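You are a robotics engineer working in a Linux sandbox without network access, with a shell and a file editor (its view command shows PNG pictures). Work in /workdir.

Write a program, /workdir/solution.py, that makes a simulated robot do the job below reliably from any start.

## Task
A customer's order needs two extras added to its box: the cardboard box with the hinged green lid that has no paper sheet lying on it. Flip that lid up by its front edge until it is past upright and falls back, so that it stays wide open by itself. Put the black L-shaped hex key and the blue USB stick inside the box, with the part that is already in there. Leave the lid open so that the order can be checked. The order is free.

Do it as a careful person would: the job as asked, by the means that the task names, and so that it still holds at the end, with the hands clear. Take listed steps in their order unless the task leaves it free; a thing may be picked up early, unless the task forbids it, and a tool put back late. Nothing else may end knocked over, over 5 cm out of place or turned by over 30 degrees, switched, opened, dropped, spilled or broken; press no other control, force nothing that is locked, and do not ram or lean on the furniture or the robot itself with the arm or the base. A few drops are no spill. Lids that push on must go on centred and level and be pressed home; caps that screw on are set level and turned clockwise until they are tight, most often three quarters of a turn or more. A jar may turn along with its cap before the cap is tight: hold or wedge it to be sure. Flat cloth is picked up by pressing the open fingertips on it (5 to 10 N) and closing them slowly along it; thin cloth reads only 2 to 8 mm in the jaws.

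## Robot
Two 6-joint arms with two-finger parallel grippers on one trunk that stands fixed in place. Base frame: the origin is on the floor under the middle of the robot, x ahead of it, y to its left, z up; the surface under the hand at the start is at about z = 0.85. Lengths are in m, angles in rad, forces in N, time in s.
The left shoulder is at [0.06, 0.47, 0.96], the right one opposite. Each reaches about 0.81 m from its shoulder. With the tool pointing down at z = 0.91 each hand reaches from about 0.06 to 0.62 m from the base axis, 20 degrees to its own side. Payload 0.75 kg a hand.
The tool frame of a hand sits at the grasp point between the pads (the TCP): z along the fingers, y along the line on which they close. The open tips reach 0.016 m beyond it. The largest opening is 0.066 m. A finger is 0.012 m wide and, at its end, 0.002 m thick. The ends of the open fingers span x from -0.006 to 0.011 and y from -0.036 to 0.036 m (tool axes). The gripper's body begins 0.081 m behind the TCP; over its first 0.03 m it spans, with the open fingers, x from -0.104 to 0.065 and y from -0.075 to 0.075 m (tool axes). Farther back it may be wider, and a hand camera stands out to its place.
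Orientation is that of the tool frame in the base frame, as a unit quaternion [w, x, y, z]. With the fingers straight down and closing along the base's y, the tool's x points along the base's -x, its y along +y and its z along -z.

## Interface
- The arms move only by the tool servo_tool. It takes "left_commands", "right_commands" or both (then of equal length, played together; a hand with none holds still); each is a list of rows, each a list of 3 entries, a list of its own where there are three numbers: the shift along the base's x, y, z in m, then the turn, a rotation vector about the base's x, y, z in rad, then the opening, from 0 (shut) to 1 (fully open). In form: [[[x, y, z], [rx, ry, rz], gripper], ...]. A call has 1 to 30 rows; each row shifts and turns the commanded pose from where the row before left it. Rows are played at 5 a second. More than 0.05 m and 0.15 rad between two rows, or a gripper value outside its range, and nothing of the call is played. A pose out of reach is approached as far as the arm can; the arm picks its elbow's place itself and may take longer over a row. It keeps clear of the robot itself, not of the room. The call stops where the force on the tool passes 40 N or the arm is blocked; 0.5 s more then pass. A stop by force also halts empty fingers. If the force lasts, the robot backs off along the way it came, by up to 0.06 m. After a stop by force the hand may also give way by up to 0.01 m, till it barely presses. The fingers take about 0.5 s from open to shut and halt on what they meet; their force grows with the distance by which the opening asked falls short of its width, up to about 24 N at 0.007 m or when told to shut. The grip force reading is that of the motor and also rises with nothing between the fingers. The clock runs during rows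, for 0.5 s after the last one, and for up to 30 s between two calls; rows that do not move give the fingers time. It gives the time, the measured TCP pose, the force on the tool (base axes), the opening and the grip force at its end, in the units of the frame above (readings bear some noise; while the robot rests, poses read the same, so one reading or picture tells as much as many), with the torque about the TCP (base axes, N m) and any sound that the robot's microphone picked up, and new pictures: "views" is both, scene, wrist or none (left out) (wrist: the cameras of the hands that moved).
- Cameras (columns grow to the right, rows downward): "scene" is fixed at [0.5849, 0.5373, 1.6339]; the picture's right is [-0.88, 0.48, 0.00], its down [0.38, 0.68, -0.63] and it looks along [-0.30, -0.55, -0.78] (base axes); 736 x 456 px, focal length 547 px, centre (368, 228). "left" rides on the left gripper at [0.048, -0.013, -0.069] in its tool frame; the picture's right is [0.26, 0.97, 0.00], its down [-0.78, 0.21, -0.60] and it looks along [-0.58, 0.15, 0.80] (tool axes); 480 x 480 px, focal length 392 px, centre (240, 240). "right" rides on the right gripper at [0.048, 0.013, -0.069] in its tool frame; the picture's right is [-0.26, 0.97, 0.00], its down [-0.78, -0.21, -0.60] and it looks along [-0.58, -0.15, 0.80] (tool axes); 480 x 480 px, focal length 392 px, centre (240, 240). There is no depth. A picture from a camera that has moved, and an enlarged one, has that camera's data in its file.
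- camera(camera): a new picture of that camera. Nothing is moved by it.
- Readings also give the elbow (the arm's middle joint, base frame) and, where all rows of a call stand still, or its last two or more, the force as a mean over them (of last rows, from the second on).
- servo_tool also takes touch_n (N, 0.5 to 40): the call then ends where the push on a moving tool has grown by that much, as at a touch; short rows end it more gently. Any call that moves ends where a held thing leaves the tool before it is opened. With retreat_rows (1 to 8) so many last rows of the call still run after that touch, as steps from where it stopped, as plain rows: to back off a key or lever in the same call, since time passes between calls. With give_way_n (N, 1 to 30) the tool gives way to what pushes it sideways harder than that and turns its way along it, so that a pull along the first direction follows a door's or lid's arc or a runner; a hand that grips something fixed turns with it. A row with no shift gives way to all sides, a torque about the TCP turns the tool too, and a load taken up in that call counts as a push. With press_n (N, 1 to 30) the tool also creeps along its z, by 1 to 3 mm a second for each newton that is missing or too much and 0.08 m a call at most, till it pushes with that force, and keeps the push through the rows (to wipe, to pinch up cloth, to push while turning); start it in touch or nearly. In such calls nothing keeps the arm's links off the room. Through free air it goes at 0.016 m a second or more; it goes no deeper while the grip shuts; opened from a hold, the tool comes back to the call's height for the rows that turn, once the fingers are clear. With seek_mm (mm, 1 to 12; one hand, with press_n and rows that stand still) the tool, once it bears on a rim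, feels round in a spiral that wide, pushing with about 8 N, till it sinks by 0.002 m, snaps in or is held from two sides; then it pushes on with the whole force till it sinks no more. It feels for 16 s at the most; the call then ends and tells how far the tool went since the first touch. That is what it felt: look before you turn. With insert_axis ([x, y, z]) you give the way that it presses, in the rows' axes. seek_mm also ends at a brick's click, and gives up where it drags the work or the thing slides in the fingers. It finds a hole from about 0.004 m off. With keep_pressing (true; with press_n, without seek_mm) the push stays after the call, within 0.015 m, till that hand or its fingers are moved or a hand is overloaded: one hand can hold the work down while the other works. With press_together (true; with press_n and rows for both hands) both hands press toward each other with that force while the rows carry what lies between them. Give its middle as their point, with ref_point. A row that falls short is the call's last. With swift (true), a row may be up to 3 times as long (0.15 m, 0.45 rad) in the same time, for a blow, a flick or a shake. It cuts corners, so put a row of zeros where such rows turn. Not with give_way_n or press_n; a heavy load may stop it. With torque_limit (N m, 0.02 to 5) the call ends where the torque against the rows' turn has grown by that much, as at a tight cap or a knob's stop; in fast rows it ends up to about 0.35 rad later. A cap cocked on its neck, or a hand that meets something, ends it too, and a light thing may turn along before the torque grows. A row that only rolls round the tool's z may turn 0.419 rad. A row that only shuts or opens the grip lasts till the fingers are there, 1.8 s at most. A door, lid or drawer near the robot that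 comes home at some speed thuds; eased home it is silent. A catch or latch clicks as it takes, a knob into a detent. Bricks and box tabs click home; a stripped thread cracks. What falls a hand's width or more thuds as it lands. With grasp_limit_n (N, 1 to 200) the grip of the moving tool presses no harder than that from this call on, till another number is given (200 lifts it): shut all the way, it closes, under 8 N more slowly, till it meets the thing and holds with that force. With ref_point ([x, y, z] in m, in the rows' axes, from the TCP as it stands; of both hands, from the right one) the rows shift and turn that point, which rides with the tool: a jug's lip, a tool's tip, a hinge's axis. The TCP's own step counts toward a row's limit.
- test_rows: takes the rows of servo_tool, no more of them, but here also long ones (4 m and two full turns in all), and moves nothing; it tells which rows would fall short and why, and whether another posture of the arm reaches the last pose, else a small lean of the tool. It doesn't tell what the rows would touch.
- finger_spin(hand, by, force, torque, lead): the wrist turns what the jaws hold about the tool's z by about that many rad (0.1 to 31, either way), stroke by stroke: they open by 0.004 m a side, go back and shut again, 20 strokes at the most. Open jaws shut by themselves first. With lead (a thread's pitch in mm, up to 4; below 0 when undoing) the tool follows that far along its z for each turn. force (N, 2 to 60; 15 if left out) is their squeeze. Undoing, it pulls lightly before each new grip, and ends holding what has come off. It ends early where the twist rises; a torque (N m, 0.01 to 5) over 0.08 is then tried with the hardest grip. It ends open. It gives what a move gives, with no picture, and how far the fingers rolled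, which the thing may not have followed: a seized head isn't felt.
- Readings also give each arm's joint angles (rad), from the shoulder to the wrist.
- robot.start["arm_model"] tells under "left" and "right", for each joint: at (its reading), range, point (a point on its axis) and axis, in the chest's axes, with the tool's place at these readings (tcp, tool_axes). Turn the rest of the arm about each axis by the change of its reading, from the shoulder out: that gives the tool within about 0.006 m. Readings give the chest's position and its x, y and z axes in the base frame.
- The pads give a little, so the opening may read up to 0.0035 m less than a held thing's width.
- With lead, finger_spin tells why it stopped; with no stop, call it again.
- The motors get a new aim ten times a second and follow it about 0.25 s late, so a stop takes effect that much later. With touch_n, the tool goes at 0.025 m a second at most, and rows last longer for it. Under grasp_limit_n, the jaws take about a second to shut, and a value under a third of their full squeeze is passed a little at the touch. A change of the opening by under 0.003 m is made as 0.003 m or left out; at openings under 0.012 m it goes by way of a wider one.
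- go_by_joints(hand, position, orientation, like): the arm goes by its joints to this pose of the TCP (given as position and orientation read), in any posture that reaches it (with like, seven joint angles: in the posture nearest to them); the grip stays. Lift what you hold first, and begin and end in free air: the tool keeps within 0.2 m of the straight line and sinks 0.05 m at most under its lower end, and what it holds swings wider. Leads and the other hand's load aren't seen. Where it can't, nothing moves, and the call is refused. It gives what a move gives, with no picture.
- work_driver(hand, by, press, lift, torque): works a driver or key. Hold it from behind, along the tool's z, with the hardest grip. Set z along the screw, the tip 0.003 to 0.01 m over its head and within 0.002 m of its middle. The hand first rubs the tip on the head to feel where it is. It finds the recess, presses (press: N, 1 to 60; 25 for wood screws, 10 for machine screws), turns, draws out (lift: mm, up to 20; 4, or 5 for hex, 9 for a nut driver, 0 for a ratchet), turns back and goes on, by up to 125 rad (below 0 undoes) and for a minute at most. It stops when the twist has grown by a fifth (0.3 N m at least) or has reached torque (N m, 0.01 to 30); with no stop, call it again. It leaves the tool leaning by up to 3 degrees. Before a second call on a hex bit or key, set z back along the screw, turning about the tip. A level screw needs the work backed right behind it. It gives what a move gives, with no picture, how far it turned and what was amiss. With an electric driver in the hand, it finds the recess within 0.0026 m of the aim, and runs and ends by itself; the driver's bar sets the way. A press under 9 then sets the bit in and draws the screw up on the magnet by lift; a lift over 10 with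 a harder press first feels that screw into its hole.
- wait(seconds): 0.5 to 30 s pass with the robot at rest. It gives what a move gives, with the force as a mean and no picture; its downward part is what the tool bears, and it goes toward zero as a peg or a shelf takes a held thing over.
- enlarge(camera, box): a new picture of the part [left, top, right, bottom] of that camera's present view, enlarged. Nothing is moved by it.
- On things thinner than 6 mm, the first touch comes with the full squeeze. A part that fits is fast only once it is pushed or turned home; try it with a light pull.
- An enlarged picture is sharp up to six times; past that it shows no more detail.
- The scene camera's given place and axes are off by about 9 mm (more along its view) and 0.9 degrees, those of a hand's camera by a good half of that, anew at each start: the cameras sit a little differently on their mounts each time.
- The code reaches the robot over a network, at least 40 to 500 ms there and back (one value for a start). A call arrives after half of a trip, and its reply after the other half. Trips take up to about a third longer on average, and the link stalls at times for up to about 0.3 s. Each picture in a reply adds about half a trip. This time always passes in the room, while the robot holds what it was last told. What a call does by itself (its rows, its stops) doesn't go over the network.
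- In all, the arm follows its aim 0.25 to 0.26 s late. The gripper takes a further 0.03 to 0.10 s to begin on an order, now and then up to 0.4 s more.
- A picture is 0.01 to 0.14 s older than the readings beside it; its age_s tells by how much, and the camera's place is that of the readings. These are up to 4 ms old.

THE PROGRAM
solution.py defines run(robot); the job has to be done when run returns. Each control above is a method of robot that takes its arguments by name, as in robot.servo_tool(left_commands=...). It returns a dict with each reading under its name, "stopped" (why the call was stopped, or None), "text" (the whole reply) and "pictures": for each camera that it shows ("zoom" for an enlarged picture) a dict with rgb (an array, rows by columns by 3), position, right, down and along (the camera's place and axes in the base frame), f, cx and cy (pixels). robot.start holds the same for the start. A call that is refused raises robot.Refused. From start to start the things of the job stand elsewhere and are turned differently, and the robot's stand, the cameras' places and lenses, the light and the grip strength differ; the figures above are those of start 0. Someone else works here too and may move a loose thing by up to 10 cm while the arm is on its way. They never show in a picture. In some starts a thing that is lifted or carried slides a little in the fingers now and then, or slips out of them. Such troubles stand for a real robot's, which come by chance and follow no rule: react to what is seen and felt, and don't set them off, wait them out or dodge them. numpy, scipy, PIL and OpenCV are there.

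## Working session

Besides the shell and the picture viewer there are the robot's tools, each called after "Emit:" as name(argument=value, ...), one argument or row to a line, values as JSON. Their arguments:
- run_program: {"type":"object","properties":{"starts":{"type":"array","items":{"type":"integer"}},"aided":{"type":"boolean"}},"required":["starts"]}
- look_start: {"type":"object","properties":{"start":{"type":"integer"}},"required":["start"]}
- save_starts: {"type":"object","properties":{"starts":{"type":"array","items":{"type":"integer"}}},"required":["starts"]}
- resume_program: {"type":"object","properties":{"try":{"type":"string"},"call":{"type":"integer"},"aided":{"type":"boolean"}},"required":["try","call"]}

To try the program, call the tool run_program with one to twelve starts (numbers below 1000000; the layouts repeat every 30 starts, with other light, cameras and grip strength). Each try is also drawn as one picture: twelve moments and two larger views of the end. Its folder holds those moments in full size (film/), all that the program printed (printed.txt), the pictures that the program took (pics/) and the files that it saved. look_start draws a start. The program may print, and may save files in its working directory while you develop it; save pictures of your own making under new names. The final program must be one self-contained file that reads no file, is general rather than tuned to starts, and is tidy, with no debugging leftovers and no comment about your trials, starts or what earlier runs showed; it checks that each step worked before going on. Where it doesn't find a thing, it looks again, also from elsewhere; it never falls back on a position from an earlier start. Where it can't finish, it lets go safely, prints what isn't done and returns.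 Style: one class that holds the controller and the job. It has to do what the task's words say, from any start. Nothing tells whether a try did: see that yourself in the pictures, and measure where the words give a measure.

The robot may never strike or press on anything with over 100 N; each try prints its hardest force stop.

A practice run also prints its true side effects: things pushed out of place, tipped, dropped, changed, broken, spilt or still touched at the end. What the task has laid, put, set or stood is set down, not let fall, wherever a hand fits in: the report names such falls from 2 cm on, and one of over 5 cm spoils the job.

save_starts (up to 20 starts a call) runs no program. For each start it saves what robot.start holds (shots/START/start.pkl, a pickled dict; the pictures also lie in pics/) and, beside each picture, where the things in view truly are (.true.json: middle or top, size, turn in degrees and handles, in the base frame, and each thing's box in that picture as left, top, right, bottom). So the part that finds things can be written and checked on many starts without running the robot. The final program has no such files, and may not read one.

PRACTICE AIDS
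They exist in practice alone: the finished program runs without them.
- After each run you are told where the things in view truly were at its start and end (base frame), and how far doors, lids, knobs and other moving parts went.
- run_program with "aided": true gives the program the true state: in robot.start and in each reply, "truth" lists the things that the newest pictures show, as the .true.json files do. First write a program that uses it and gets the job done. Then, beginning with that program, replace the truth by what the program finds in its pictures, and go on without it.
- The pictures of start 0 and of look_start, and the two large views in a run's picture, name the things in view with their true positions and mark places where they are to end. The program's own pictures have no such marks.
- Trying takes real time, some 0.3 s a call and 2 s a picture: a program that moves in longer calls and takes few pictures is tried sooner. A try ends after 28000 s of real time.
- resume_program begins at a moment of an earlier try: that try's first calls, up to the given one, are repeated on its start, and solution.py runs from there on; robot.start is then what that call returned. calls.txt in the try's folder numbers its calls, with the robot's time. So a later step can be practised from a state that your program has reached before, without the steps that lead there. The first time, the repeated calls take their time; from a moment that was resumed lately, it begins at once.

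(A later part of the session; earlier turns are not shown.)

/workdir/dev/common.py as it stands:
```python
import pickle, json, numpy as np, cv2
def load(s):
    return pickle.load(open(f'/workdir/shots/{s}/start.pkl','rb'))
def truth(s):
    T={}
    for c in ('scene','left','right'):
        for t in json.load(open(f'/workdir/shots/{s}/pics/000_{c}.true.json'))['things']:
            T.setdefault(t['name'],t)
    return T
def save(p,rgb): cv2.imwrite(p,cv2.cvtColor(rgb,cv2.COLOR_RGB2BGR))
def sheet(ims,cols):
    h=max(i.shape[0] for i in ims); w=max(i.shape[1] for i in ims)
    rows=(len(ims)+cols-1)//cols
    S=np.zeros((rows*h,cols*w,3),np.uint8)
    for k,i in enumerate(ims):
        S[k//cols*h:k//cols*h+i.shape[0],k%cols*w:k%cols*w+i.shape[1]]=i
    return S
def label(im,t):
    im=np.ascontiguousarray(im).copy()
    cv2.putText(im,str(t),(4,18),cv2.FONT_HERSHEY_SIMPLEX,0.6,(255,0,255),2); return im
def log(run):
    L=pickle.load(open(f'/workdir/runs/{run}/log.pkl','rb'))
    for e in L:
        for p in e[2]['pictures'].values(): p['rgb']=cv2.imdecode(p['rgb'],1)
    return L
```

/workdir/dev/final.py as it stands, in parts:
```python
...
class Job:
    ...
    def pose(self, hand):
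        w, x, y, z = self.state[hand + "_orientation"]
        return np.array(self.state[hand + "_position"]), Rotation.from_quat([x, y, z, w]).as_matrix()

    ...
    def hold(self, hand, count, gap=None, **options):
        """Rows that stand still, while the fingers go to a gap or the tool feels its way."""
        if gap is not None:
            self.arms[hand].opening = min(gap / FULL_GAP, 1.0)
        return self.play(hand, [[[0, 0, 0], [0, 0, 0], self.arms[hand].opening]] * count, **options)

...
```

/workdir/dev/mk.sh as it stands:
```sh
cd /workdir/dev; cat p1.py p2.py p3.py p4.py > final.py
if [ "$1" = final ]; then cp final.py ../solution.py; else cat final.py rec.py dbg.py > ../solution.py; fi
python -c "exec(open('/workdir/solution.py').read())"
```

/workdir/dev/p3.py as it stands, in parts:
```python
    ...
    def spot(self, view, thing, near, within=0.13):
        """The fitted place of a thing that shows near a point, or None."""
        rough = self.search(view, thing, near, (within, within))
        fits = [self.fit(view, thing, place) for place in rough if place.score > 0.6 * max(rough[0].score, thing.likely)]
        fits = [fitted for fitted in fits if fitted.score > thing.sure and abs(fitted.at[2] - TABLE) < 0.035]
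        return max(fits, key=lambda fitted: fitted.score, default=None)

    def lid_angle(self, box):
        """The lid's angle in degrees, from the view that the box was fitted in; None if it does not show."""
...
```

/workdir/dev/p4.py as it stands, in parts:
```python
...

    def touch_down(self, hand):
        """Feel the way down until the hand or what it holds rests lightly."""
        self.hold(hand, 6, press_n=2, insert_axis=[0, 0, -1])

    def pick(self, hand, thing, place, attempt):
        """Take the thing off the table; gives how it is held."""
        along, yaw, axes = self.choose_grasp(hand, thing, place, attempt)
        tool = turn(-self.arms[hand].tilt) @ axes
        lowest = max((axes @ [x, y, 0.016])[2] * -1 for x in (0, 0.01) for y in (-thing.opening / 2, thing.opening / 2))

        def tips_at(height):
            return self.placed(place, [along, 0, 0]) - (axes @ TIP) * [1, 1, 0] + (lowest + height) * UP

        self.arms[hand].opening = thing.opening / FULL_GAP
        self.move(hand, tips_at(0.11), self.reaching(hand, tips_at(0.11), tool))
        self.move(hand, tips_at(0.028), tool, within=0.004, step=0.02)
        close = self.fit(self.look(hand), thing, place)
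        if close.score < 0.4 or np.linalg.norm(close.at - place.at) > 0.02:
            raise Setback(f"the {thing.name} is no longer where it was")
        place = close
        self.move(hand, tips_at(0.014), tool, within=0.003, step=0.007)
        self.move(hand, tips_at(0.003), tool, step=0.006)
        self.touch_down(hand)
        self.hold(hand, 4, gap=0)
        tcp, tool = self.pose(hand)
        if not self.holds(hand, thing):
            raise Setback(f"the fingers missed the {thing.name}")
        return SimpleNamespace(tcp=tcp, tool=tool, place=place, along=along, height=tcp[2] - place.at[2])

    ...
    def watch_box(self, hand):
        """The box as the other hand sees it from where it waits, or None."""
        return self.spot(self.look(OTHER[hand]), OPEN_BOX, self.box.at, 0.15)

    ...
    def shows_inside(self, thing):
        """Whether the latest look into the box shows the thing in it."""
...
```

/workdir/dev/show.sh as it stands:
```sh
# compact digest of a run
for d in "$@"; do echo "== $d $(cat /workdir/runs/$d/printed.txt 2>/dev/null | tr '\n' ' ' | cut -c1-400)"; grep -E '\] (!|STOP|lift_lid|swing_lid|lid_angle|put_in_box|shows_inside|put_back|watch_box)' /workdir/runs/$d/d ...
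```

```bash
cd /workdir/dev; cat > t1.py <<'E'
from common import *
L=log('014_start2')
np.set_printoptions(precision=1,suppress=True,linewidth=200)
for i in list(range(29,40))+list(range(46,54)):
    n,a,r,t=L[i]
    if 'left_position' in r:
        T=r['truth'].get('hex key')
        print(i,n,{k:(len(v) if isinstance(v,list) and k.endswith('commands') else v) for k,v in a.items()},np.array(r['left_position'])*1e3,np.array(r['left_ft_force']),r['left_finger_gap'],r['left_grip_force'],r['stopped'], np.array(T['centre'])*1e3)
        if 'press_n' in a: print('   ',r['text'][:400])
    else: print(i,n,a)
ims=[]
for i in (29,32,45,48):
    ims.append(label(L[i][2]['pictures']['left']['rgb'],i))
save('/workdir/v/a.png',sheet(ims,2))
print(L[29][2]['truth']['hex key'])
E
python t1.py; for s in 1 3 4; do grep -E 'touch_down|hold \(.*4\)' ../runs/014_start$s/dbg.txt | cut -c1-150; done
```

```text
29 camera {'camera': 'left'}
30 servo_tool {'left_commands': 2} [370.8 196.5 973.8] [-13.   11.5  -5.7] 0.0238 0.1 None [350. 205. 852.]
31 servo_tool {'left_commands': 5} [374.1 195.1 894.2] [ 3.8 -2.4  6.3] 0.0238 0.0 None [350. 205. 852.]
32 camera {'camera': 'left'}
33 servo_tool {'left_commands': 2} [365.9 194.2 883.7] [ 3.4 -2.3  6.8] 0.0238 0.1 None [350. 205. 852.]
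34 servo_tool {'left_commands': 2} [364.7 193.8 873.3] [ 3.8 -3.7  6.6] 0.0238 0.0 None [350. 205. 852.]
35 servo_tool {'left_commands': 6, 'press_n': 2, 'insert_axis': [0, 0, -1]} [364.3 194.3 869.3] [ 3.1 -0.6  5.9] 0.0238 0.1 None [350. 205. 852.]
    clock: 55.5
left_position: [0.3643, 0.1943, 0.8693]
left_orientation: [0.002, -0.101, 0.995, 0.016]
left_ft_force: [3.1, -0.6, 5.9]
left_mean force: [3.43, -3.1, 6.49]
left_wrist_torque: [0.29, 0.29, -0.03]
left_finger_gap: 0.0238
left_grip_force: 0.1
left_joint angles: [0.747, 0.344, 0.0, 1.765, -0.026, 1.056, 0.962]
left_elbow: [0.175, 0.363, 1.2221]
right_position: [0.2803, -0.2587, 1.0907]
rig
36 servo_tool {'left_commands': 4} [364.6 194.2 870. ] [ 2.  -0.1  8.9] 0.0 24.9 None [350. 201. 852.]
37 servo_tool {'left_commands': 3} [364.7 194.3 870. ] [-3.4  3.6  6.1] 0.0109 0.0 None [351. 197. 853.]
38 servo_tool {'left_commands': 4} [363.4 195.5 896.5] [-1.6  2.3 -9.1] 0.0109 0.1 None [351. 197. 852.]
39 servo_tool {'left_commands': 3} [362.7 196.2 985. ] [-2.   1.6 -8.9] 0.0109 0.1 None [351. 197. 852.]
46 servo_tool {'left_commands': 2} [370.4 189.7 974. ] [-12.9  11.4  -6.6] 0.0238 0.0 None [351. 197. 852.]
47 servo_tool {'left_commands': 5} [374.7 186.9 893.8] [ 3.2 -3.2  6.5] 0.0238 0.0 None [351. 197. 852.]
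48 camera {'camera': 'left'}
49 servo_tool {'left_commands': 2} [368.4 188.2 883. ] [ 13.8 -12.5  -1.2] 0.0238 0.0 None [351. 197. 852.]
50 servo_tool {'left_commands': 2} [366.6 186.8 875.9] [ 4.2 -3.   6. ] 0.0238 0.0 None [351. 197. 852.]
51 servo_tool {'left_commands': 6, 'press_n': 2, 'insert_axis': [0, 0, -1]} [366.1 187.1 871.4] [ 2.  -1.8  6.4] 0.0238 0.0 None [351. 197. 852.]
    clock: 78.9
left_position: [0.3661, 0.1871, 0.8714]
left_orientation: [0.003, -0.136, 0.991, 0.012]
left_ft_force: [2.0, -1.8, 6.4]
left_mean force: [3.7, -2.57, 6.1]
left_wrist_torque: [0.3, 0.23, 0.03]
left_finger_gap: 0.0238
left_grip_force: 0.0
left_joint angles: [0.756, 0.354, 0.0, 1.74, -0.021, 1.063, 1.037]
left_elbow: [0.176, 0.3599, 1.2209]
right_position: [0.2806, -0.2582, 1.0904]
right_
52 servo_tool {'left_commands': 4} [366.3 186.4 870.2] [ 3.  -2.5  5.4] 0.0 25.1 None [351. 197. 852.]
53 servo_tool {'left_commands': 3} [365.8 186.4 870. ] [-3.7  5.6  2.5] 0.0109 0.1 None [350. 202. 852.]
{'name': 'hex key', 'centre': [0.35, 0.205, 0.852], 'size': [0.095, 0.036, 0.005], 'yaw': 14.0, 'tilt': 0, 'foot_top_z': [0.85, 0.855], 'handles': [[0.344, 0.188, 0.852]]}
[40 59s] touch_down (left) -> None tcp [440.3 302.  866.6] gap 24.0 F [ 3.1 -2.5  8.6] 
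[41 60s] hold (left, 4) -> True tcp [440.3 302.4 866.6] gap 4.6 F [-3.7  0.1  7.3] 
[48 70s] touch_down (left) -> None tcp [396.4  43.  906.2] gap 4.6 F [-2.2  1.   6. ] 
[67 94s] touch_down (right) -> None tcp [ 337.3 -286.2  867.3] gap 38.1 F [-1.5  0.2  6.5] 
[68 96s] hold (right, 4) -> True tcp [ 338.  -287.2  867.4] gap 16.7 F [4.6 0.2 8.2] 
[77 110s] touch_down (right) -> None tcp [347.1  33.5 908.5] gap 16.7 F [1.7 4.9 7.5] 
[36 53s] touch_down (left) -> None tcp [362.8 254.8 867.1] gap 24.1 F [ 0.8 -0.4  6. ] 
[37 54s] hold (left, 4) -> True tcp [362.4 255.5 866.3] gap 4.8 F [-3.3  3.4  7. ] 
[44 63s] touch_down (left) -> None tcp [397.8  34.2 903.4] gap 4.8 F [ 12.6 -16.1  15.2] 
[64 86s] touch_down (right) -> None tcp [ 337.9 -113.2  866.6] gap 37.7 F [-1.  -1.2  7. ] 
[65 87s] hold (right, 4) -> True tcp [ 337.7 -112.9  866.6] gap 17.0 F [1.4 0.5 9.9] 
[72 97s] touch_down (right) -> None tcp [343.3  35.5 907.3] gap 17.0 F [ 5.3 12.3 11.2] 
[35 56s] touch_down (left) -> None tcp [324.7 211.4 866.3] gap 23.9 F [ 1.6 -2.1  9.9] 
[36 58s] hold (left, 4) -> True tcp [324.5 210.7 866.4] gap 4.7 F [ 1.1 -1.9 10.4] 
[43 69s] touch_down (left) -> None tcp [393.8  36.5 904.5] gap 4.7 F [ 5.8 -8.5 10.8] 
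[63 91s] touch_down (right) -> None tcp [401.6 -89.5 866.1] gap 37.6 F [ 9.7 10.  14. ] 
[64 93s] hold (right, 4) -> True tcp [401.7 -89.4 866.2] gap 16.7 F [-3.5 -4.4  5.8] 
[71 102s] touch_down (right) -> None tcp [342.2  42.2 909.1] gap 16.7 F [5.4 8.4 8.5] 
```

View /workdir/v/a.png

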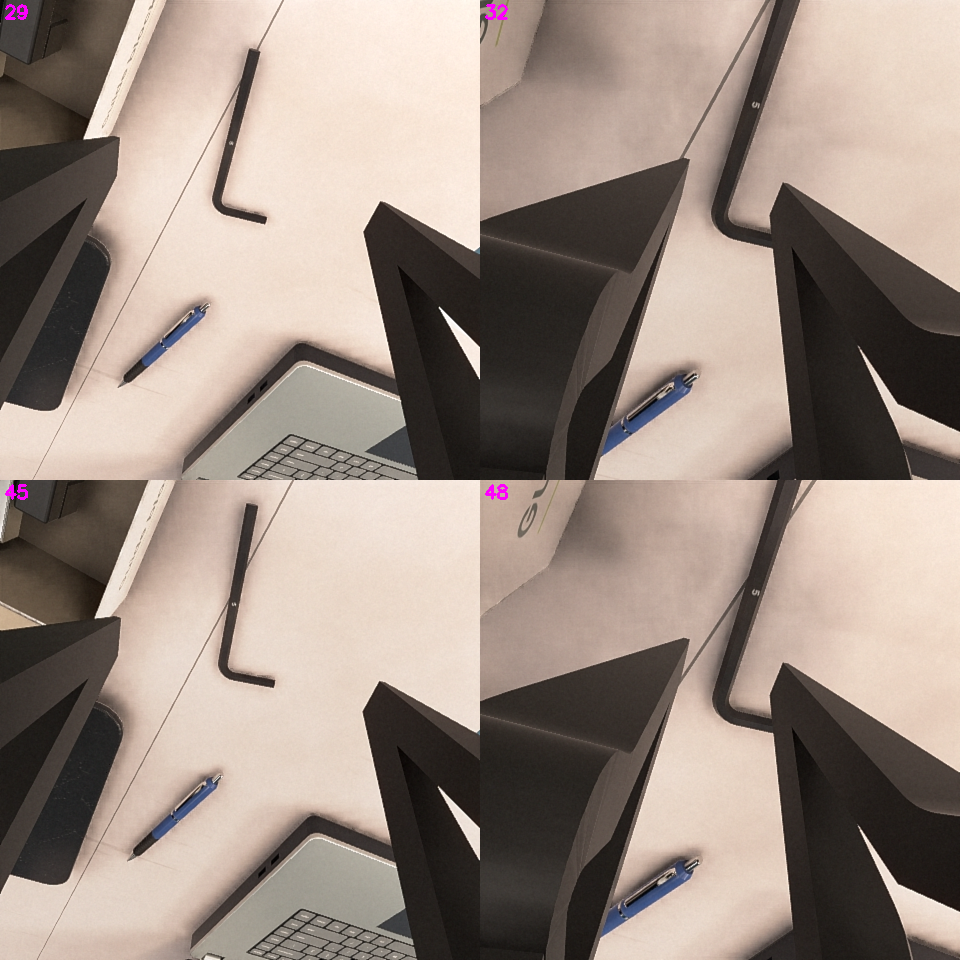

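```bash
cd /workdir/dev; python - <<'E'
s=open('p4.py').read()
s=s.replace('''    def touch_down(self, hand):
        """Feel the way down until the hand or what it holds rests lightly."""
        self.hold(hand, 6, press_n=2, insert_axis=[0, 0, -1])
''','''    def touch_down(self, hand, force=2):
        """Feel the way down until the hand, or what it holds, sinks no more."""
        for _ in range(4):
            height = self.pose(hand)[0][2]
            self.hold(hand, 6, press_n=force, insert_axis=[0, 0, -1])
            if height - self.pose(hand)[0][2] < 0.0012:
                break
''')
s=s.replace('''        self.touch_down(hand)
        self.hold(hand, 4, gap=0)''','''        self.touch_down(hand, min(3 + attempt, 6))
        self.hold(hand, 4, gap=0)''')
open('p4.py','w').write(s)
E
bash mk.sh; cd ..; bash dev/show.sh 014_start1 014_start3 014_start4
```

```text
== 014_start1 
[16 23s] lift_lid -> None box[373. 50.] lid 60.4 hex[423. 312. 852.]t0 usb[ 342. -282. 854.]t0
[19 31s] swing_lid -> None box[373. 50.] lid 162.0 hex[423. 312. 852.]t0 usb[ 342. -282. 854.]t0
[23 38s] lid_angle -> 157.500 
[27 43s] lid_angle -> 157.500 
[28 43s] watch_box (left) -> <[380.9 56.6 844.2] yaw -5 tilt [-2.8 -3. ] s 0.92 h 0> 
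[45 66s] watch_box (left) -> <[380.1 56.6 842.9] yaw -5 tilt [-2.8 -2.6] s 0.79 h 0> 
[51 74s] put_in_box -> None box[373. 50.] lid 162.2 hex[381. 32. 890.]t0 usb[ 342. -282. 854.]t0
[54 81s] lid_angle -> 160.000 
[54 81s] shows_inside (hex key) -> True 
[58 85s] lid_angle -> 165.000 
[59 85s] watch_box (right) -> <[360.2 39.1 846.2] yaw -6 tilt [ 1.9 -0.8] s 0.87 h 0> 
[72 104s] watch_box (right) -> <[359.9 38.9 846.3] yaw -6 tilt [ 2. -0.7] s 0.79 h 0> 
[80 114s] put_in_box -> None box[372. 50.] lid 162.5 hex[380. 31. 890.]t0 usb[346. 38. 892.]t0
[83 121s] lid_angle -> 162.500 
[83 121s] shows_inside (USB stick) -> True 
== 014_start3 
[17 24s] lift_lid -> None box[368. 48.] lid 62.4 hex[350. 249. 852.]t0 usb[ 345. -117. 854.]t0
[20 32s] swing_lid -> None box[368. 48.] lid 159.2 hex[350. 249. 852.]t0 usb[ 345. -117. 854.]t0
[23 38s] lid_angle -> 155.000 
[27 43s] lid_angle -> 157.500 
[28 43s] watch_box (left) -> <[372.5 55.9 844.5] yaw 1 tilt [-1.2 -1.6] s 0.95 h 0> 
[41 59s] watch_box (left) -> <[371.5 55.7 844.8] yaw 1 tilt [-1.2 -1.4] s 0.83 h 0> 
[47 68s] put_in_box -> None box[369. 48.] lid 159.3 hex[384. 33. 890.]t0 usb[ 345. -117. 854.]t0
[50 70s] lid_angle -> 157.500 
[50 70s] shows_inside (hex key) -> True 
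[54 75s] lid_angle -> 157.500 
[55 75s] watch_box (right) -> <[375.6 43.1 843.6] yaw 2 tilt [-0. 1.8] s 0.93 h 0> 
[69 93s] watch_box (right) -> <[374.6 43.5 843.1] yaw 3 tilt [0. 2.] s 0.83 h 0> 
[75 102s] put_in_box -> None box[369. 48.] lid 159.4 hex[384. 33. 890.]t0 usb[345. 31. 892.]t0
[78 104s] lid_angle -> 157.500 
[78 104s] shows_inside (USB stick) -> True 
== 014_start4 
[16 25s] lift_lid -> None box[368. 49.] lid 63.3 hex[319. 196. 852.]t0 usb[ 397. -102. 854.]t0
[19 33s] swing_lid -> None box[368. 49.] lid 159.4 hex[319. 196. 852.]t0 usb[ 397. -102. 854.]t0
[22 40s] lid_angle -> 157.500 
[26 45s] lid_angle -> 155.000 
[27 45s] watch_box (left) -> <[358.3 57.3 844. ] yaw 2 tilt [0.5 1.3] s 0.96 h 0> 
[40 64s] watch_box (left) -> <[359.6 56.3 844.8] yaw 1 tilt [0.5 1. ] s 0.83 h 0> 
[46 73s] put_in_box -> None box[368. 49.] lid 159.6 hex[377. 31. 890.]t0 usb[ 397. -102. 854.]t0
[49 76s] lid_angle -> 155.000 
[49 76s] shows_inside (hex key) -> True 
[53 80s] lid_angle -> 157.500 
[54 80s] watch_box (right) -> <[357.1 43.2 842.9] yaw -3 tilt [-2.2 0.6] s 0.90 h 0> 
[68 98s] watch_box (right) -> <[358.6 42.3 843.9] yaw -3 tilt [-2.4 0.2] s 0.82 h 0> 
[74 106s] put_in_box -> None box[368. 49.] lid 159.6 hex[377. 31. 890.]t0 usb[344. 30. 892.]t0
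[77 108s] lid_angle -> 160.000 
[77 108s] shows_inside (USB stick) -> True 
```

Emit:
run_program(
  starts=[2,5,6,7,8,9],
  aided=true,
)

```text
start 2: the program ran to its end; ended at 124 s after 81 calls; force stops 0; side effects: none; picture: runs/015_start2/film.png
truly, at the start (base frame, m): large stock box lid middle [0.306, 0.05, 0.91], turned to -0.0 degrees (shut 0.0, open 165.0); hex key middle [0.35, 0.205, 0.852], turned 14.0 degrees; usb stick middle [0.273, -0.176, 0.854], turned -82.0 degrees; large stock box middle [0.31, 0.05, 0.88], turned -90.0 degrees; rubber stamp middle [0.48, -0.09, 0.889], turned -82.0 degrees; pen middle [0.54, 0.22, 0.855], turned -10.0 degrees; ink pad middle [0.54, -0.19, 0.858], turned -94.0 degrees; kitchen scale middle [0.56, 0.08, 0.859], turned -87.0 degrees; demo flyer middle [0.335, 0.47, 0.85], its own corners [[0.25, 0.373, 0.85], [0.398, 0.358, 0.85], [0.42, 0.567, 0.85], [0.272, 0.582, 0.85]], 100% lying open; grey laptop right key middle [0.575, 0.373, 0.873], slid to -0.0 (shut 0.0, open 0.002); grey laptop down key middle [0.575, 0.391, 0.873], slid to -0.0 (shut 0.0, open 0.002); grey laptop end key middle [0.592, 0.373, 0.873], slid to -0.0 (shut 0.0, open 0.002); grey laptop up key middle [0.574, 0.409, 0.873], slid to -0.0 (shut 0.0, open 0.002); index card middle [0.48, -0.37, 0.851], turned -85.0 degrees; grey laptop pgdn key middle [0.61, 0.373, 0.873], slid to -0.0 (shut 0.0, open 0.002); grey laptop left key middle [0.574, 0.427, 0.873], slid to -0.0 (shut 0.0, open 0.002)
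truly, at the end (base frame, m): large stock box lid middle [0.435, 0.043, 0.93], turned to 163.8 degrees (shut 0.0, open 165.0); hex key middle [0.332, 0.034, 0.89], turned 87.0 degrees; large stock box top [0.323, 0.048, 0.852], turned -93.0 degrees; usb stick middle [0.296, 0.034, 0.892], turned -91.0 degrees; demo flyer middle [0.335, 0.47, 0.85], its own corners [[0.25, 0.373, 0.85], [0.398, 0.358, 0.85], [0.42, 0.567, 0.85], [0.272, 0.582, 0.85]], 100% lying open; index card middle [0.48, -0.37, 0.851], turned -85.0 degrees; rubber stamp middle [0.48, -0.09, 0.889], turned -82.0 degrees; ink pad middle [0.54, -0.19, 0.858], turned -94.0 degrees; water bottle middle [0.49, -0.51, 0.956], turned -70.0 degrees; pen middle [0.54, 0.22, 0.855], turned -10.0 degrees; large guide block middle [0.324, 0.048, 0.87], turned -90.0 degrees; large stock box middle [0.323, 0.048, 0.88], turned -93.0 degrees; grey laptop shift key middle [0.592, 0.407, 0.873], slid to -0.0 (shut 0.0, open 0.002); grey laptop enter key middle [0.61, 0.402, 0.873], slid to -0.0 (shut 0.0, open 0.002); grey laptop space key middle [0.573, 0.522, 0.873], slid to -0.0 (shut 0.0, open 0.002); grey laptop middle [0.591, 0.489, 0.862], turned 1.0 degrees
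truly, parts that move: large stock box lid turns from 0 (shut) to 165 (open) degrees: -0 at the start, -0 to 163.8 on the way, 163.8 at the end; grey laptop right key slides from 0 (shut) to 2 (open) mm: -0 at the start, -0 to -0 on the way, -0 at the end; grey laptop down key slides from 0 (shut) to 2 (open) mm: -0 at the start, -0 to -0 on the way, -0 at the end; grey laptop end key slides from 0 (shut) to 2 (open) mm: -0 at the start, -0 to -0 on the way, -0 at the end; grey laptop up key slides from 0 (shut) to 2 (open) mm: -0 at the start, -0 to -0 on the way, -0 at the end; grey laptop pgdn key slides from 0 (shut) to 2 (open) mm: -0 at the start, -0 to -0 on the way, -0 at the end; grey laptop left key slides from 0 (shut) to 2 (open) mm: -0 at the start, -0 to -0 on the way, -0 at the end; grey laptop ctrl key slides from 0 (shut) to 2 (open) mm: -0 at the start, -0 to -0 on the way, -0 at the end

start 5: the program ran to its end; ended at 147 s after 109 calls; force stops 0; side effects: none; picture: runs/015_start5/film.png
truly, at the start (base frame, m): large stock box lid middle [0.356, 0.1, 0.91], turned to -0.0 degrees (shut 0.0, open 165.0); hex key middle [0.322, 0.272, 0.852], turned 56.0 degrees; usb stick middle [0.306, -0.173, 0.854], turned 173.0 degrees; lid middle [0.54, -0.46, 1.06], turned -70.0 degrees; large stock box middle [0.36, 0.1, 0.88], turned -90.0 degrees; water bottle middle [0.54, -0.46, 0.956], turned -70.0 degrees; kitchen scale tare button middle [0.527, 0.071, 0.869], slid to -0.0 (shut 0.0, open 0.002); index card middle [0.53, -0.32, 0.851], turned -85.0 degrees; pen middle [0.59, 0.27, 0.855], turned -10.0 degrees; kitchen scale middle [0.61, 0.13, 0.859], turned -87.0 degrees; demo flyer middle [0.385, 0.52, 0.85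], its own corners [[0.3, 0.423, 0.85], [0.448, 0.408, 0.85], [0.47, 0.617, 0.85], [0.322, 0.632, 0.85]], 100% lying open; rubber stamp middle [0.53, -0.04, 0.889], turned -82.0 degrees
truly, at the end (base frame, m): large stock box lid middle [0.48, 0.1, 0.929], turned to 165.0 degrees (shut 0.0, open 165.0); hex key middle [0.384, 0.083, 0.89], turned 90.0 degrees; usb stick middle [0.353, 0.099, 0.892], turned 94.0 degrees; demo flyer middle [0.385, 0.52, 0.85], its own corners [[0.3, 0.423, 0.85], [0.448, 0.408, 0.85], [0.47, 0.617, 0.85], [0.322, 0.632, 0.85]], 100% lying open; lid middle [0.54, -0.46, 1.06], turned -70.0 degrees; index card middle [0.53, -0.32, 0.851], turned -85.0 degrees; rubber stamp middle [0.53, -0.04, 0.889], turned -82.0 degrees; ink pad middle [0.59, -0.14, 0.858], turned -94.0 degrees; water bottle middle [0.54, -0.46, 0.956], turned -70.0 degrees; large stock box middle [0.368, 0.099, 0.88], turned -89.0 degrees; large guide block middle [0.366, 0.1, 0.87], turned -87.0 degrees; grey laptop right key middle [0.625, 0.423, 0.873], slid to -0.0 (shut 0.0, open 0.002); pen middle [0.59, 0.27, 0.855], turned -10.0 degrees; grey laptop end key middle [0.642, 0.423, 0.873], slid to -0.0 (shut 0.0, open 0.002); grey laptop shift key middle [0.642, 0.457, 0.873], slid to -0.0 (shut 0.0, open 0.002); kitchen scale tare button middle [0.527, 0.071, 0.869], slid to -0.0 (shut 0.0, open 0.002)
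truly, parts that move: large stock box lid turns from 0 (shut) to 165 (open) degrees: -0 at the start, -0 to 165 on the way, 165 at the end; kitchen scale tare button slides from 0 (shut) to 2 (open) mm: -0 at the start, -0 to -0 on the way, -0 at the end; grey laptop right key slides from 0 (shut) to 2 (open) mm: -0 at the start, -0 to -0 on the way, -0 at the end; grey laptop down key slides from 0 (shut) to 2 (open) mm: -0 at the start, -0 to -0 on the way, -0 at the end; grey laptop up key slides from 0 (shut) to 2 (open) mm: -0 at the start, -0 to -0 on the way, -0 at the end; grey laptop left key slides from 0 (shut) to 2 (open) mm: -0 at the start, -0 to -0 on the way, -0 at the end; grey laptop ctrl key slides from 0 (shut) to 2 (open) mm: -0 at the start, -0 to -0 on the way, -0 at the end; grey laptop alt key slides from 0 (shut) to 2 (open) mm: -0 at the start, -0 to -0 on the way, -0 at the end

start 6: the program ran to its end; ended at 149 s after 105 calls; force stops 0; side effects: none; picture: runs/015_start6/film.png
truly, at the start (base frame, m): large stock box lid middle [0.356, 0.1, 0.91], turned to -0.0 degrees (shut 0.0, open 165.0); hex key middle [0.408, 0.285, 0.852], turned -46.0 degrees; usb stick middle [0.308, -0.219, 0.854], turned 168.0 degrees; large stock box middle [0.36, 0.1, 0.88], turned -90.0 degrees; rubber stamp middle [0.53, -0.04, 0.889], turned -82.0 degrees; kitchen scale tare button middle [0.527, 0.07, 0.869], slid to -0.0 (shut 0.0, open 0.002); pen middle [0.59, 0.27, 0.855], turned -10.0 degrees; demo flyer middle [0.385, 0.52, 0.85], its own corners [[0.301, 0.423, 0.85], [0.448, 0.408, 0.85], [0.47, 0.617, 0.85], [0.323, 0.632, 0.85]], 100% lying open; ink pad middle [0.59, -0.14, 0.858], turned -94.0 degrees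; kitchen scale middle [0.61, 0.13, 0.859], turned -87.0 degrees; grey laptop right key middle [0.625, 0.423, 0.873], slid to -0.0 (shut 0.0, open 0.002); grey laptop down key middle [0.625, 0.441, 0.873], slid to -0.0 (shut 0.0, open 0.002); grey laptop end key middle [0.643, 0.423, 0.873], slid to -0.0 (shut 0.0, open 0.002); grey laptop up key middle [0.624, 0.459, 0.873], slid to -0.0 (shut 0.0, open 0.002); grey laptop left key middle [0.624, 0.476, 0.873], slid to -0.0 (shut 0.0, open 0.002); grey laptop shift key middle [0.642, 0.457, 0.873], slid to -0.0 (shut 0.0, open 0.002)
truly, at the end (base frame, m): large stock box lid middle [0.475, 0.096, 0.928], turned to 165.0 degrees (shut 0.0, open 165.0); hex key middle [0.386, 0.103, 0.889], turned -92.0 degrees; large stock box top [0.363, 0.099, 0.852], turned -92.0 degrees; usb stick middle [0.338, 0.099, 0.892], turned 87.0 degrees; demo flyer middle [0.385, 0.52, 0.85], its own corners [[0.301, 0.423, 0.85], [0.448, 0.408, 0.85], [0.47, 0.617, 0.85], [0.323, 0.632, 0.85]], 100% lying open; lid middle [0.54, -0.46, 1.06], turned -70.0 degrees; index card middle [0.53, -0.32, 0.851], turned -85.0 degrees; rubber stamp middle [0.53, -0.04, 0.889], turned -82.0 degrees; ink pad middle [0.59, -0.14, 0.858], turned -94.0 degrees; water bottle middle [0.54, -0.46, 0.956], turned -70.0 degrees; large stock box middle [0.363, 0.099, 0.88], turned -92.0 degrees; large guide block middle [0.364, 0.099, 0.87], turned -89.0 degrees; grey laptop shift key middle [0.642, 0.457, 0.873], slid to -0.0 (shut 0.0, open 0.002); grey laptop space key middle [0.623, 0.572, 0.873], slid to -0.0 (shut 0.0, open 0.002); grey laptop enter key middle [0.66, 0.452, 0.873], slid to -0.0 (shut 0.0, open 0.002); grey laptop middle [0.641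, 0.539, 0.862], turned 1.0 degrees
truly, parts that move: large stock box lid turns from 0 (shut) to 165 (open) degrees: -0 at the start, -0 to 165 on the way, 165 at the end; kitchen scale tare button slides from 0 (shut) to 2 (open) mm: -0 at the start, -0 to -0 on the way, -0 at the end; grey laptop right key slides from 0 (shut) to 2 (open) mm: -0 at the start, -0 to -0 on the way, -0 at the end; grey laptop down key slides from 0 (shut) to 2 (open) mm: -0 at the start, -0 to -0 on the way, -0 at the end; grey laptop end key slides from 0 (shut) to 2 (open) mm: -0 at the start, -0 to -0 on the way, -0 at the end; grey laptop up key slides from 0 (shut) to 2 (open) mm: -0 at the start, -0 to -0 on the way, -0 at the end; grey laptop left key slides from 0 (shut) to 2 (open) mm: -0 at the start, -0 to -0 on the way, -0 at the end; grey laptop shift key slides from 0 (shut) to 2 (open) mm: -0 at the start, -0 to -0 on the way, -0 at the end

start 7: the program ran to its end; ended at 136 s after 84 calls; force stops 0; side effects: none; picture: runs/015_start7/film.png
truly, at the start (base frame, m): large stock box lid middle [0.356, 0.0, 0.91], turned to -0.0 degrees (shut 0.0, open 165.0); hex key middle [0.43, 0.222, 0.852], turned -46.0 degrees; usb stick middle [0.41, -0.341, 0.854], turned 135.0 degrees; large stock box middle [0.36, 0.0, 0.88], turned -90.0 degrees; rubber stamp middle [0.53, -0.14, 0.889], turned -82.0 degrees; kitchen scale tare button middle [0.527, -0.029, 0.869], slid to -0.0 (shut 0.0, open 0.002); pen middle [0.59, 0.17, 0.855], turned -10.0 degrees; ink pad middle [0.59, -0.24, 0.858], turned -94.0 degrees; kitchen scale middle [0.61, 0.03, 0.859], turned -87.0 degrees; demo flyer middle [0.385, 0.42, 0.85], its own corners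 [[0.3, 0.323, 0.85], [0.448, 0.308, 0.85], [0.47, 0.517, 0.85], [0.322, 0.532, 0.85]], 100% lying open
truly, at the end (base frame, m): large stock box lid middle [0.479, 0.001, 0.932], turned to 161.3 degrees (shut 0.0, open 165.0); hex key middle [0.386, 0.008, 0.889], turned -91.0 degrees; large stock box top [0.367, 0.0, 0.852], turned -89.0 degrees; usb stick middle [0.343, -0.003, 0.892], turned 94.0 degrees; demo flyer middle [0.385, 0.42, 0.85], its own corners [[0.3, 0.323, 0.85], [0.448, 0.308, 0.85], [0.47, 0.517, 0.85], [0.322, 0.532, 0.85]], 100% lying open; lid middle [0.54, -0.56, 1.06], turned -70.0 degrees; index card middle [0.53, -0.42, 0.851], turned -85.0 degrees; rubber stamp middle [0.53, -0.14, 0.889], turned -82.0 degrees; ink pad middle [0.59, -0.24, 0.858], turned -94.0 degrees; water bottle middle [0.54, -0.56, 0.956], turned -70.0 degrees; grey laptop right key middle [0.625, 0.323, 0.873], slid to -0.0 (shut 0.0, open 0.002); grey laptop down key middle [0.625, 0.341, 0.873], slid to -0.0 (shut 0.0, open 0.002); pen middle [0.59, 0.17, 0.855], turned -10.0 degrees; large guide block middle [0.367, 0.0, 0.87], turned -87.0 degrees; large stock box middle [0.367, 0.0, 0.88], turned -89.0 degrees; grey laptop end key middle [0.642, 0.323, 0.873], slid to -0.0 (shut 0.0, open 0.002)
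truly, parts that move: large stock box lid turns from 0 (shut) to 165 (open) degrees: -0 at the start, -0 to 161.3 on the way, 161.3 at the end; kitchen scale tare button slides from 0 (shut) to 2 (open) mm: -0 at the start, -0 to -0 on the way, -0 at the end; grey laptop ctrl key slides from 0 (shut) to 2 (open) mm: -0 at the start, -0 to -0 on the way, -0 at the end; grey laptop left key slides from 0 (shut) to 2 (open) mm: -0 at the start, -0 to -0 on the way, -0 at the end; grey laptop up key slides from 0 (shut) to 2 (open) mm: -0 at the start, -0 to -0 on the way, -0 at the end; grey laptop down key slides from 0 (shut) to 2 (open) mm: -0 at the start, -0 to -0 on the way, -0 at the end; grey laptop right key slides from 0 (shut) to 2 (open) mm: -0 at the start, -0 to -0 on the way, -0 at the end; grey laptop end key slides from 0 (shut) to 2 (open) mm: -0 at the start, -0 to -0 on the way, -0 at the end

start 8: the program ran to its end; ended at 156 s after 101 calls; force stops 0; side effects: none; picture: runs/015_start8/film.png
truly, at the start (base frame, m): large stock box lid middle [0.356, 0.0, 0.91], turned to -0.0 degrees (shut 0.0, open 165.0); hex key middle [0.398, 0.145, 0.852], turned -172.0 degrees; usb stick middle [0.434, -0.308, 0.854], turned -26.0 degrees; large stock box middle [0.36, 0.0, 0.88], turned -90.0 degrees; rubber stamp middle [0.53, -0.14, 0.889], turned -82.0 degrees; kitchen scale tare button middle [0.527, -0.03, 0.869], slid to -0.0 (shut 0.0, open 0.002); pen middle [0.59, 0.17, 0.855], turned -10.0 degrees; ink pad middle [0.59, -0.24, 0.858], turned -94.0 degrees; demo flyer middle [0.385, 0.42, 0.85], its own corners [[0.3, 0.323, 0.85], [0.448, 0.308, 0.85], [0.47, 0.517, 0.85], [0.322, 0.532, 0.85]], 100% lying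 open; kitchen scale middle [0.61, 0.03, 0.859], turned -87.0 degrees
truly, at the end (base frame, m): large stock box lid middle [0.482, -0.003, 0.929], turned to 164.9 degrees (shut 0.0, open 165.0); hex key middle [0.384, 0.014, 0.89], turned -90.0 degrees; large stock box top [0.369, -0.001, 0.852], turned -91.0 degrees; usb stick middle [0.342, -0.021, 0.892], turned -92.0 degrees; demo flyer middle [0.385, 0.42, 0.85], its own corners [[0.3, 0.323, 0.85], [0.448, 0.308, 0.85], [0.47, 0.517, 0.85], [0.322, 0.532, 0.85]], 100% lying open; lid middle [0.54, -0.56, 1.06], turned -70.0 degrees; index card middle [0.53, -0.42, 0.851], turned -85.0 degrees; rubber stamp middle [0.53, -0.14, 0.889], turned -82.0 degrees; ink pad middle [0.59, -0.24, 0.858], turned -94.0 degrees; water bottle middle [0.54, -0.56, 0.956], turned -70.0 degrees; grey laptop right key middle [0.625, 0.323, 0.873], slid to -0.0 (shut 0.0, open 0.002); large guide block middle [0.369, -0.001, 0.87], turned -89.0 degrees; large stock box middle [0.369, -0.001, 0.88], turned -91.0 degrees; pen middle [0.59, 0.17, 0.855], turned -10.0 degrees; grey laptop end key middle [0.643, 0.323, 0.873], slid to -0.0 (shut 0.0, open 0.002); grey laptop shift key middle [0.642, 0.357, 0.873], slid to -0.0 (shut 0.0, open 0.002)
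truly, parts that move: large stock box lid turns from 0 (shut) to 165 (open) degrees: -0 at the start, -0 to 164.9 on the way, 164.9 at the end; kitchen scale tare button slides from 0 (shut) to 2 (open) mm: -0 at the start, -0 to -0 on the way, -0 at the end; grey laptop ctrl key slides from 0 (shut) to 2 (open) mm: -0 at the start, -0 to -0 on the way, -0 at the end; grey laptop alt key slides from 0 (shut) to 2 (open) mm: -0 at the start, -0 to -0 on the way, -0 at the end; grey laptop left key slides from 0 (shut) to 2 (open) mm: -0 at the start, -0 to -0 on the way, -0 at the end; grey laptop up key slides from 0 (shut) to 2 (open) mm: -0 at the start, -0 to -0 on the way, -0 at the end; grey laptop down key slides from 0 (shut) to 2 (open) mm: -0 at the start, -0 to -0 on the way, -0 at the end; grey laptop space key slides from 0 (shut) to 2 (open) mm: -0 at the start, -0 to -0 on the way, -0 at the end

start 9: the program ran to its end; ended at 191 s after 126 calls; force stops 0; side effects: none; picture: runs/015_start9/film.png
truly, at the start (base frame, m): large stock box lid middle [0.306, 0.1, 0.91], turned to -0.0 degrees (shut 0.0, open 165.0); hex key middle [0.31, 0.37, 0.852], turned -12.0 degrees; usb stick middle [0.356, -0.181, 0.854], turned -32.0 degrees; large stock box middle [0.31, 0.1, 0.88], turned -90.0 degrees; rubber stamp middle [0.48, -0.04, 0.889], turned -82.0 degrees; pen middle [0.54, 0.27, 0.855], turned -10.0 degrees; demo flyer middle [0.335, 0.52, 0.85], its own corners [[0.25, 0.423, 0.85], [0.398, 0.408, 0.85], [0.42, 0.617, 0.85], [0.272, 0.632, 0.85]], 100% lying open; ink pad middle [0.54, -0.14, 0.858], turned -94.0 degrees; grey laptop right key middle [0.575, 0.423, 0.873], slid to -0.0 (shut 0.0, open 0.002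); grey laptop down key middle [0.575, 0.441, 0.873], slid to -0.0 (shut 0.0, open 0.002); kitchen scale middle [0.56, 0.13, 0.859], turned -87.0 degrees; grey laptop end key middle [0.592, 0.423, 0.873], slid to -0.0 (shut 0.0, open 0.002); grey laptop up key middle [0.574, 0.459, 0.873], slid to -0.0 (shut 0.0, open 0.002); grey laptop left key middle [0.574, 0.477, 0.873], slid to -0.0 (shut 0.0, open 0.002); grey laptop pgdn key middle [0.61, 0.423, 0.873], slid to -0.0 (shut 0.0, open 0.002); grey laptop shift key middle [0.592, 0.457, 0.873], slid to -0.0 (shut 0.0, open 0.002)
truly, at the end (base frame, m): large stock box lid middle [0.434, 0.095, 0.932], turned to 161.3 degrees (shut 0.0, open 165.0); hex key middle [0.332, 0.106, 0.89], turned -90.0 degrees; large stock box top [0.323, 0.099, 0.852], turned -92.0 degrees; usb stick middle [0.296, 0.084, 0.892], turned -89.0 degrees; demo flyer middle [0.335, 0.52, 0.85], its own corners [[0.25, 0.423, 0.85], [0.398, 0.408, 0.85], [0.42, 0.617, 0.85], [0.272, 0.632, 0.85]], 100% lying open; index card middle [0.48, -0.32, 0.851], turned -85.0 degrees; rubber stamp middle [0.48, -0.04, 0.889], turned -82.0 degrees; ink pad middle [0.54, -0.14, 0.858], turned -94.0 degrees; water bottle middle [0.49, -0.46, 0.956], turned -70.0 degrees; grey laptop right key middle [0.575, 0.423, 0.873], slid to -0.0 (shut 0.0, open 0.002); large guide block middle [0.323, 0.099, 0.87], turned -90.0 degrees; large stock box middle [0.323, 0.099, 0.88], turned -92.0 degrees; grey laptop end key middle [0.592, 0.423, 0.873], slid to -0.0 (shut 0.0, open 0.002); grey laptop shift key middle [0.592, 0.457, 0.873], slid to -0.0 (shut 0.0, open 0.002); grey laptop pgdn key middle [0.61, 0.423, 0.873], slid to -0.0 (shut 0.0, open 0.002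); grey laptop enter key middle [0.61, 0.452, 0.873], slid to -0.0 (shut 0.0, open 0.002)
truly, parts that move: large stock box lid turns from 0 (shut) to 165 (open) degrees: -0 at the start, -0 to 161.3 on the way, 161.3 at the end; grey laptop right key slides from 0 (shut) to 2 (open) mm: -0 at the start, -0 to -0 on the way, -0 at the end; grey laptop down key slides from 0 (shut) to 2 (open) mm: -0 at the start, -0 to -0 on the way, -0 at the end; grey laptop end key slides from 0 (shut) to 2 (open) mm: -0 at the start, -0 to -0 on the way, -0 at the end; grey laptop up key slides from 0 (shut) to 2 (open) mm: -0 at the start, -0 to -0 on the way, -0 at the end; grey laptop left key slides from 0 (shut) to 2 (open) mm: -0 at the start, -0 to -0 on the way, -0 at the end; grey laptop pgdn key slides from 0 (shut) to 2 (open) mm: -0 at the start, -0 to -0 on the way, -0 at the end; grey laptop shift key slides from 0 (shut) to 2 (open) mm: -0 at the start, -0 to -0 on the way, -0 at the end
```

```bash
cd /workdir; cat > dev/show.sh <<'E'
# compact digest of a run: setbacks, stops, failed checks
for d in "$@"; do echo "== $d $(cat /workdir/runs/$d/printed.txt 2>/dev/null | tr '\n' ' ' | cut -c1-400)"; grep -E '\] (!|STOP|lift_lid|swing_lid|put_in_box|shows_inside.*False|put_back|watch_box.*None|spot.*None|lid_angle.*(None|> 0|1[0-4].\.))' /workdir/runs/$d/dbg.txt | sed -E 's/\(<.*>\) ->/->/; s/ +/ /g; s/\.  ?/ /g; s/-> None box/box/; s/\[ /[/g; s/t0//g' | cut -c1-150; done
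E
bash dev/show.sh 015_start{2,5,6,7,8,9}; for s in 2 5 6 7 8 9; do echo $s $(grep -E 'hold \(.*6\)' runs/015_start$s/dbg.txt | sed -E 's/^\[([0-9]+) .*tcp \[.* +([0-9.]+) *\] gap.*F \[.* +([-0-9.]+) *\] *$/\1:\2(\3)/'); done
```

```text
== 015_start2 
[16 24s] lift_lid box[325 48.] lid 59.3 hex[350 205 852.] usb[273 -176 854.]
[19 32s] swing_lid box[325 48.] lid 163.0 hex[350 205 852.] usb[273 -176 854.]
[49 78s] put_in_box box[325 48.] lid 163.4 hex[333 34 890.] usb[273 -176 854.]
[77 118s] put_in_box box[323 48.] lid 163.8 hex[332 34 890.] usb[296 34 892.]
== 015_start5 
[16 22s] lift_lid box[368 99.] lid 62.1 hex[322 272 852.] usb[306 -173 854.]
[19 29s] swing_lid box[368 99.] lid 165.0 hex[322 272 852.] usb[306 -173 854.]
[33 47s] ! pick the hex key is no longer where it was box[368 99.] lid 165.0 hex[389 263 852.] usb[306 -173 854.]
[39 54s] shows_inside (hex key) -> False 
[65 85s] put_in_box box[368 99.] lid 165.0 hex[383 83 890.] usb[306 -173 854.]
[78 99s] ! pick the USB stick is no longer where it was box[368 99.] lid 165.0 hex[383 83 890.] usb[306 -173 854.]
[84 108s] shows_inside (USB stick) -> False 
[105 138s] put_in_box box[368 99.] lid 165.0 hex[384 83 890.] usb[353 99 892.]
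== 015_start6 
[18 25s] lift_lid box[366 100.] lid 65.1 hex[408 285 852.] usb[308 -219 854.]
[21 33s] swing_lid box[366 100.] lid 165.0 hex[408 285 852.] usb[308 -219 854.]
[35 52s] ! pick the hex key is no longer where it was box[366 100.] lid 165.0 hex[343 257 852.] usb[308 -219 854.]
[41 61s] shows_inside (hex key) -> False 
[67 94s] put_in_box box[366 100.] lid 165.0 hex[388 103 889.]t5 usb[308 -219 854.]
[74 101s] spot (view, open box, [366.9 99.4 844.6]) -> None 
[101 139s] put_in_box box[363 99.] lid 165.0 hex[386 103 889.]t5 usb[338 99 892.]
== 015_start7 
[17 27s] lift_lid box[367 0.] lid 63.2 hex[430 222 852.] usb[410 -341 854.]
[20 36s] swing_lid box[367 0.] lid 160.8 hex[430 222 852.] usb[410 -341 854.]
[50 82s] put_in_box box[367 0.] lid 161.1 hex[386 8 889.]t5 usb[410 -341 854.]
[80 131s] put_in_box box[367 0.] lid 161.3 hex[386 8 889.]t5 usb[343 -3 892.]
== 015_start8 
[17 24s] lift_lid box[369 -1.] lid 62.2 hex[398 145 852.] usb[434 -308 854.]
[20 32s] swing_lid box[369 -1.] lid 164.6 hex[398 145 852.] usb[434 -308 854.]
[50 76s] put_in_box box[369 -1.] lid 164.7 hex[384 14 890.] usb[434 -308 854.]
[63 95s] ! pick the USB stick is no longer where it was box[369 -1.] lid 164.7 hex[384 14 890.] usb[387 -251 854.]
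[69 104s] shows_inside (USB stick) -> False 
[72 110s] spot (view, USB stick, [428.1 -302.9 846.2]) -> None 
[74 111s] spot (view, USB stick, [428.1 -302.9 846.2]) -> None 
[97 146s] put_in_box box[369 -1.] lid 164.9 hex[384 14 890.] usb[342 -21 892.]
== 015_start9 
[16 26s] lift_lid box[323 99.] lid 62.4 hex[310 370 852.] usb[356 -181 854.]
[19 34s] swing_lid box[323 99.] lid 160.9 hex[310 370 852.] usb[356 -181 854.]
[22 41s] lid_angle -> 165.000 
[26 46s] lid_angle -> 157.500 
[43 71s] STOP stopped in row 7 (left hand): the held thing left the tool; the commanded pose is now the measured one [-3.5 0.8 -2.1]
[43 71s] ! carry the hex key slipped out of the fingers box[323 99.] lid 160.9 hex[284 342 852.]t180 usb[356 -181 854.]
[43 71s] ! put_in_box the hex key slipped out of the fingers box[323 99.] lid 160.9 hex[284 342 852.]t180 usb[356 -181 854.]
[49 78s] lid_angle -> 155.000 
[49 78s] shows_inside (hex key) -> False 
[59 92s] ! pick the hex key is no longer where it was box[323 99.] lid 160.9 hex[312 281 852.]t180 usb[356 -181 854.]
[65 100s] lid_angle -> 155.000 
[65 100s] shows_inside (hex key) -> False 
[92 138s] put_in_box box[323 99.] lid 161.2 hex[332 105 890.]t176 usb[356 -181 854.]
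[95 140s] lid_angle -> 162.500 
[99 145s] lid_angle -> 160.000 
[122 181s] put_in_box box[323 99.] lid 161.3 hex[332 106 890.]t176 usb[296 84 892.]
[125 188s] lid_angle -> 162.500 
2 35:868.3(6.5) 36:865.4(9.8) 37:865.4(10.1) 45:902.(10.6) 46:902.(11.3) 65:867.8(6.8) 73:908.2(12.4) 74:907.8(13.2)
5 52:867.3(10.8) 53:867.3(9.5) 61:905.1(12.7) 62:905.2(11.) 93:867.4(7.) 101:908.9(10.) 102:908.8(5.8)
6 55:866.8(17.8) 56:866.8(15.1) 64:905.2(7.4) 85:865.3(9.7) 86:865.3(8.2) 96:908.5(6.7) 97:904.5(10.8) 98:904.5(12.7)
7 37:867.4(9.9) 38:867.3(9.5) 46:906.2(5.1) 47:906.3(0.7) 67:867.4(9.7) 68:867.5(9.) 76:907.5(7.1) 77:907.2(4.6)
8 37:865.2(13.4) 38:865.2(11.4) 46:901.6(14.) 47:901.7(11.5) 84:865.(4.6) 85:865.(7.) 93:904.7(4.6) 94:903.9(9.7)
9 39:865.8(12.2) 40:865.8(14.9) 78:865.4(13.1) 79:865.4(12.5) 87:903.9(5.6) 88:902.4(9.4) 89:902.4(8.5) 109:867.(7.6) 118:913.6(9.7) 119:913.5(5.2)
```

```bash
cd /workdir; ls runs | tail -8; grep -n "def touch_down" -A 8 solution.py
```

```text
014_start3
014_start4
015_start2
015_start5
015_start6
015_start7
015_start8
015_start9
711:    def touch_down(self, hand, force=2):
712-        """Feel the way down until the hand, or what it holds, sinks no more."""
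713-        for _ in range(4):
714-            height = self.pose(hand)[0][2]
715-            self.hold(hand, 6, press_n=force, insert_axis=[0, 0, -1])
716-            if height - self.pose(hand)[0][2] < 0.0012:
717-                break
718-
719-    def pick(self, hand, thing, place, attempt):
```

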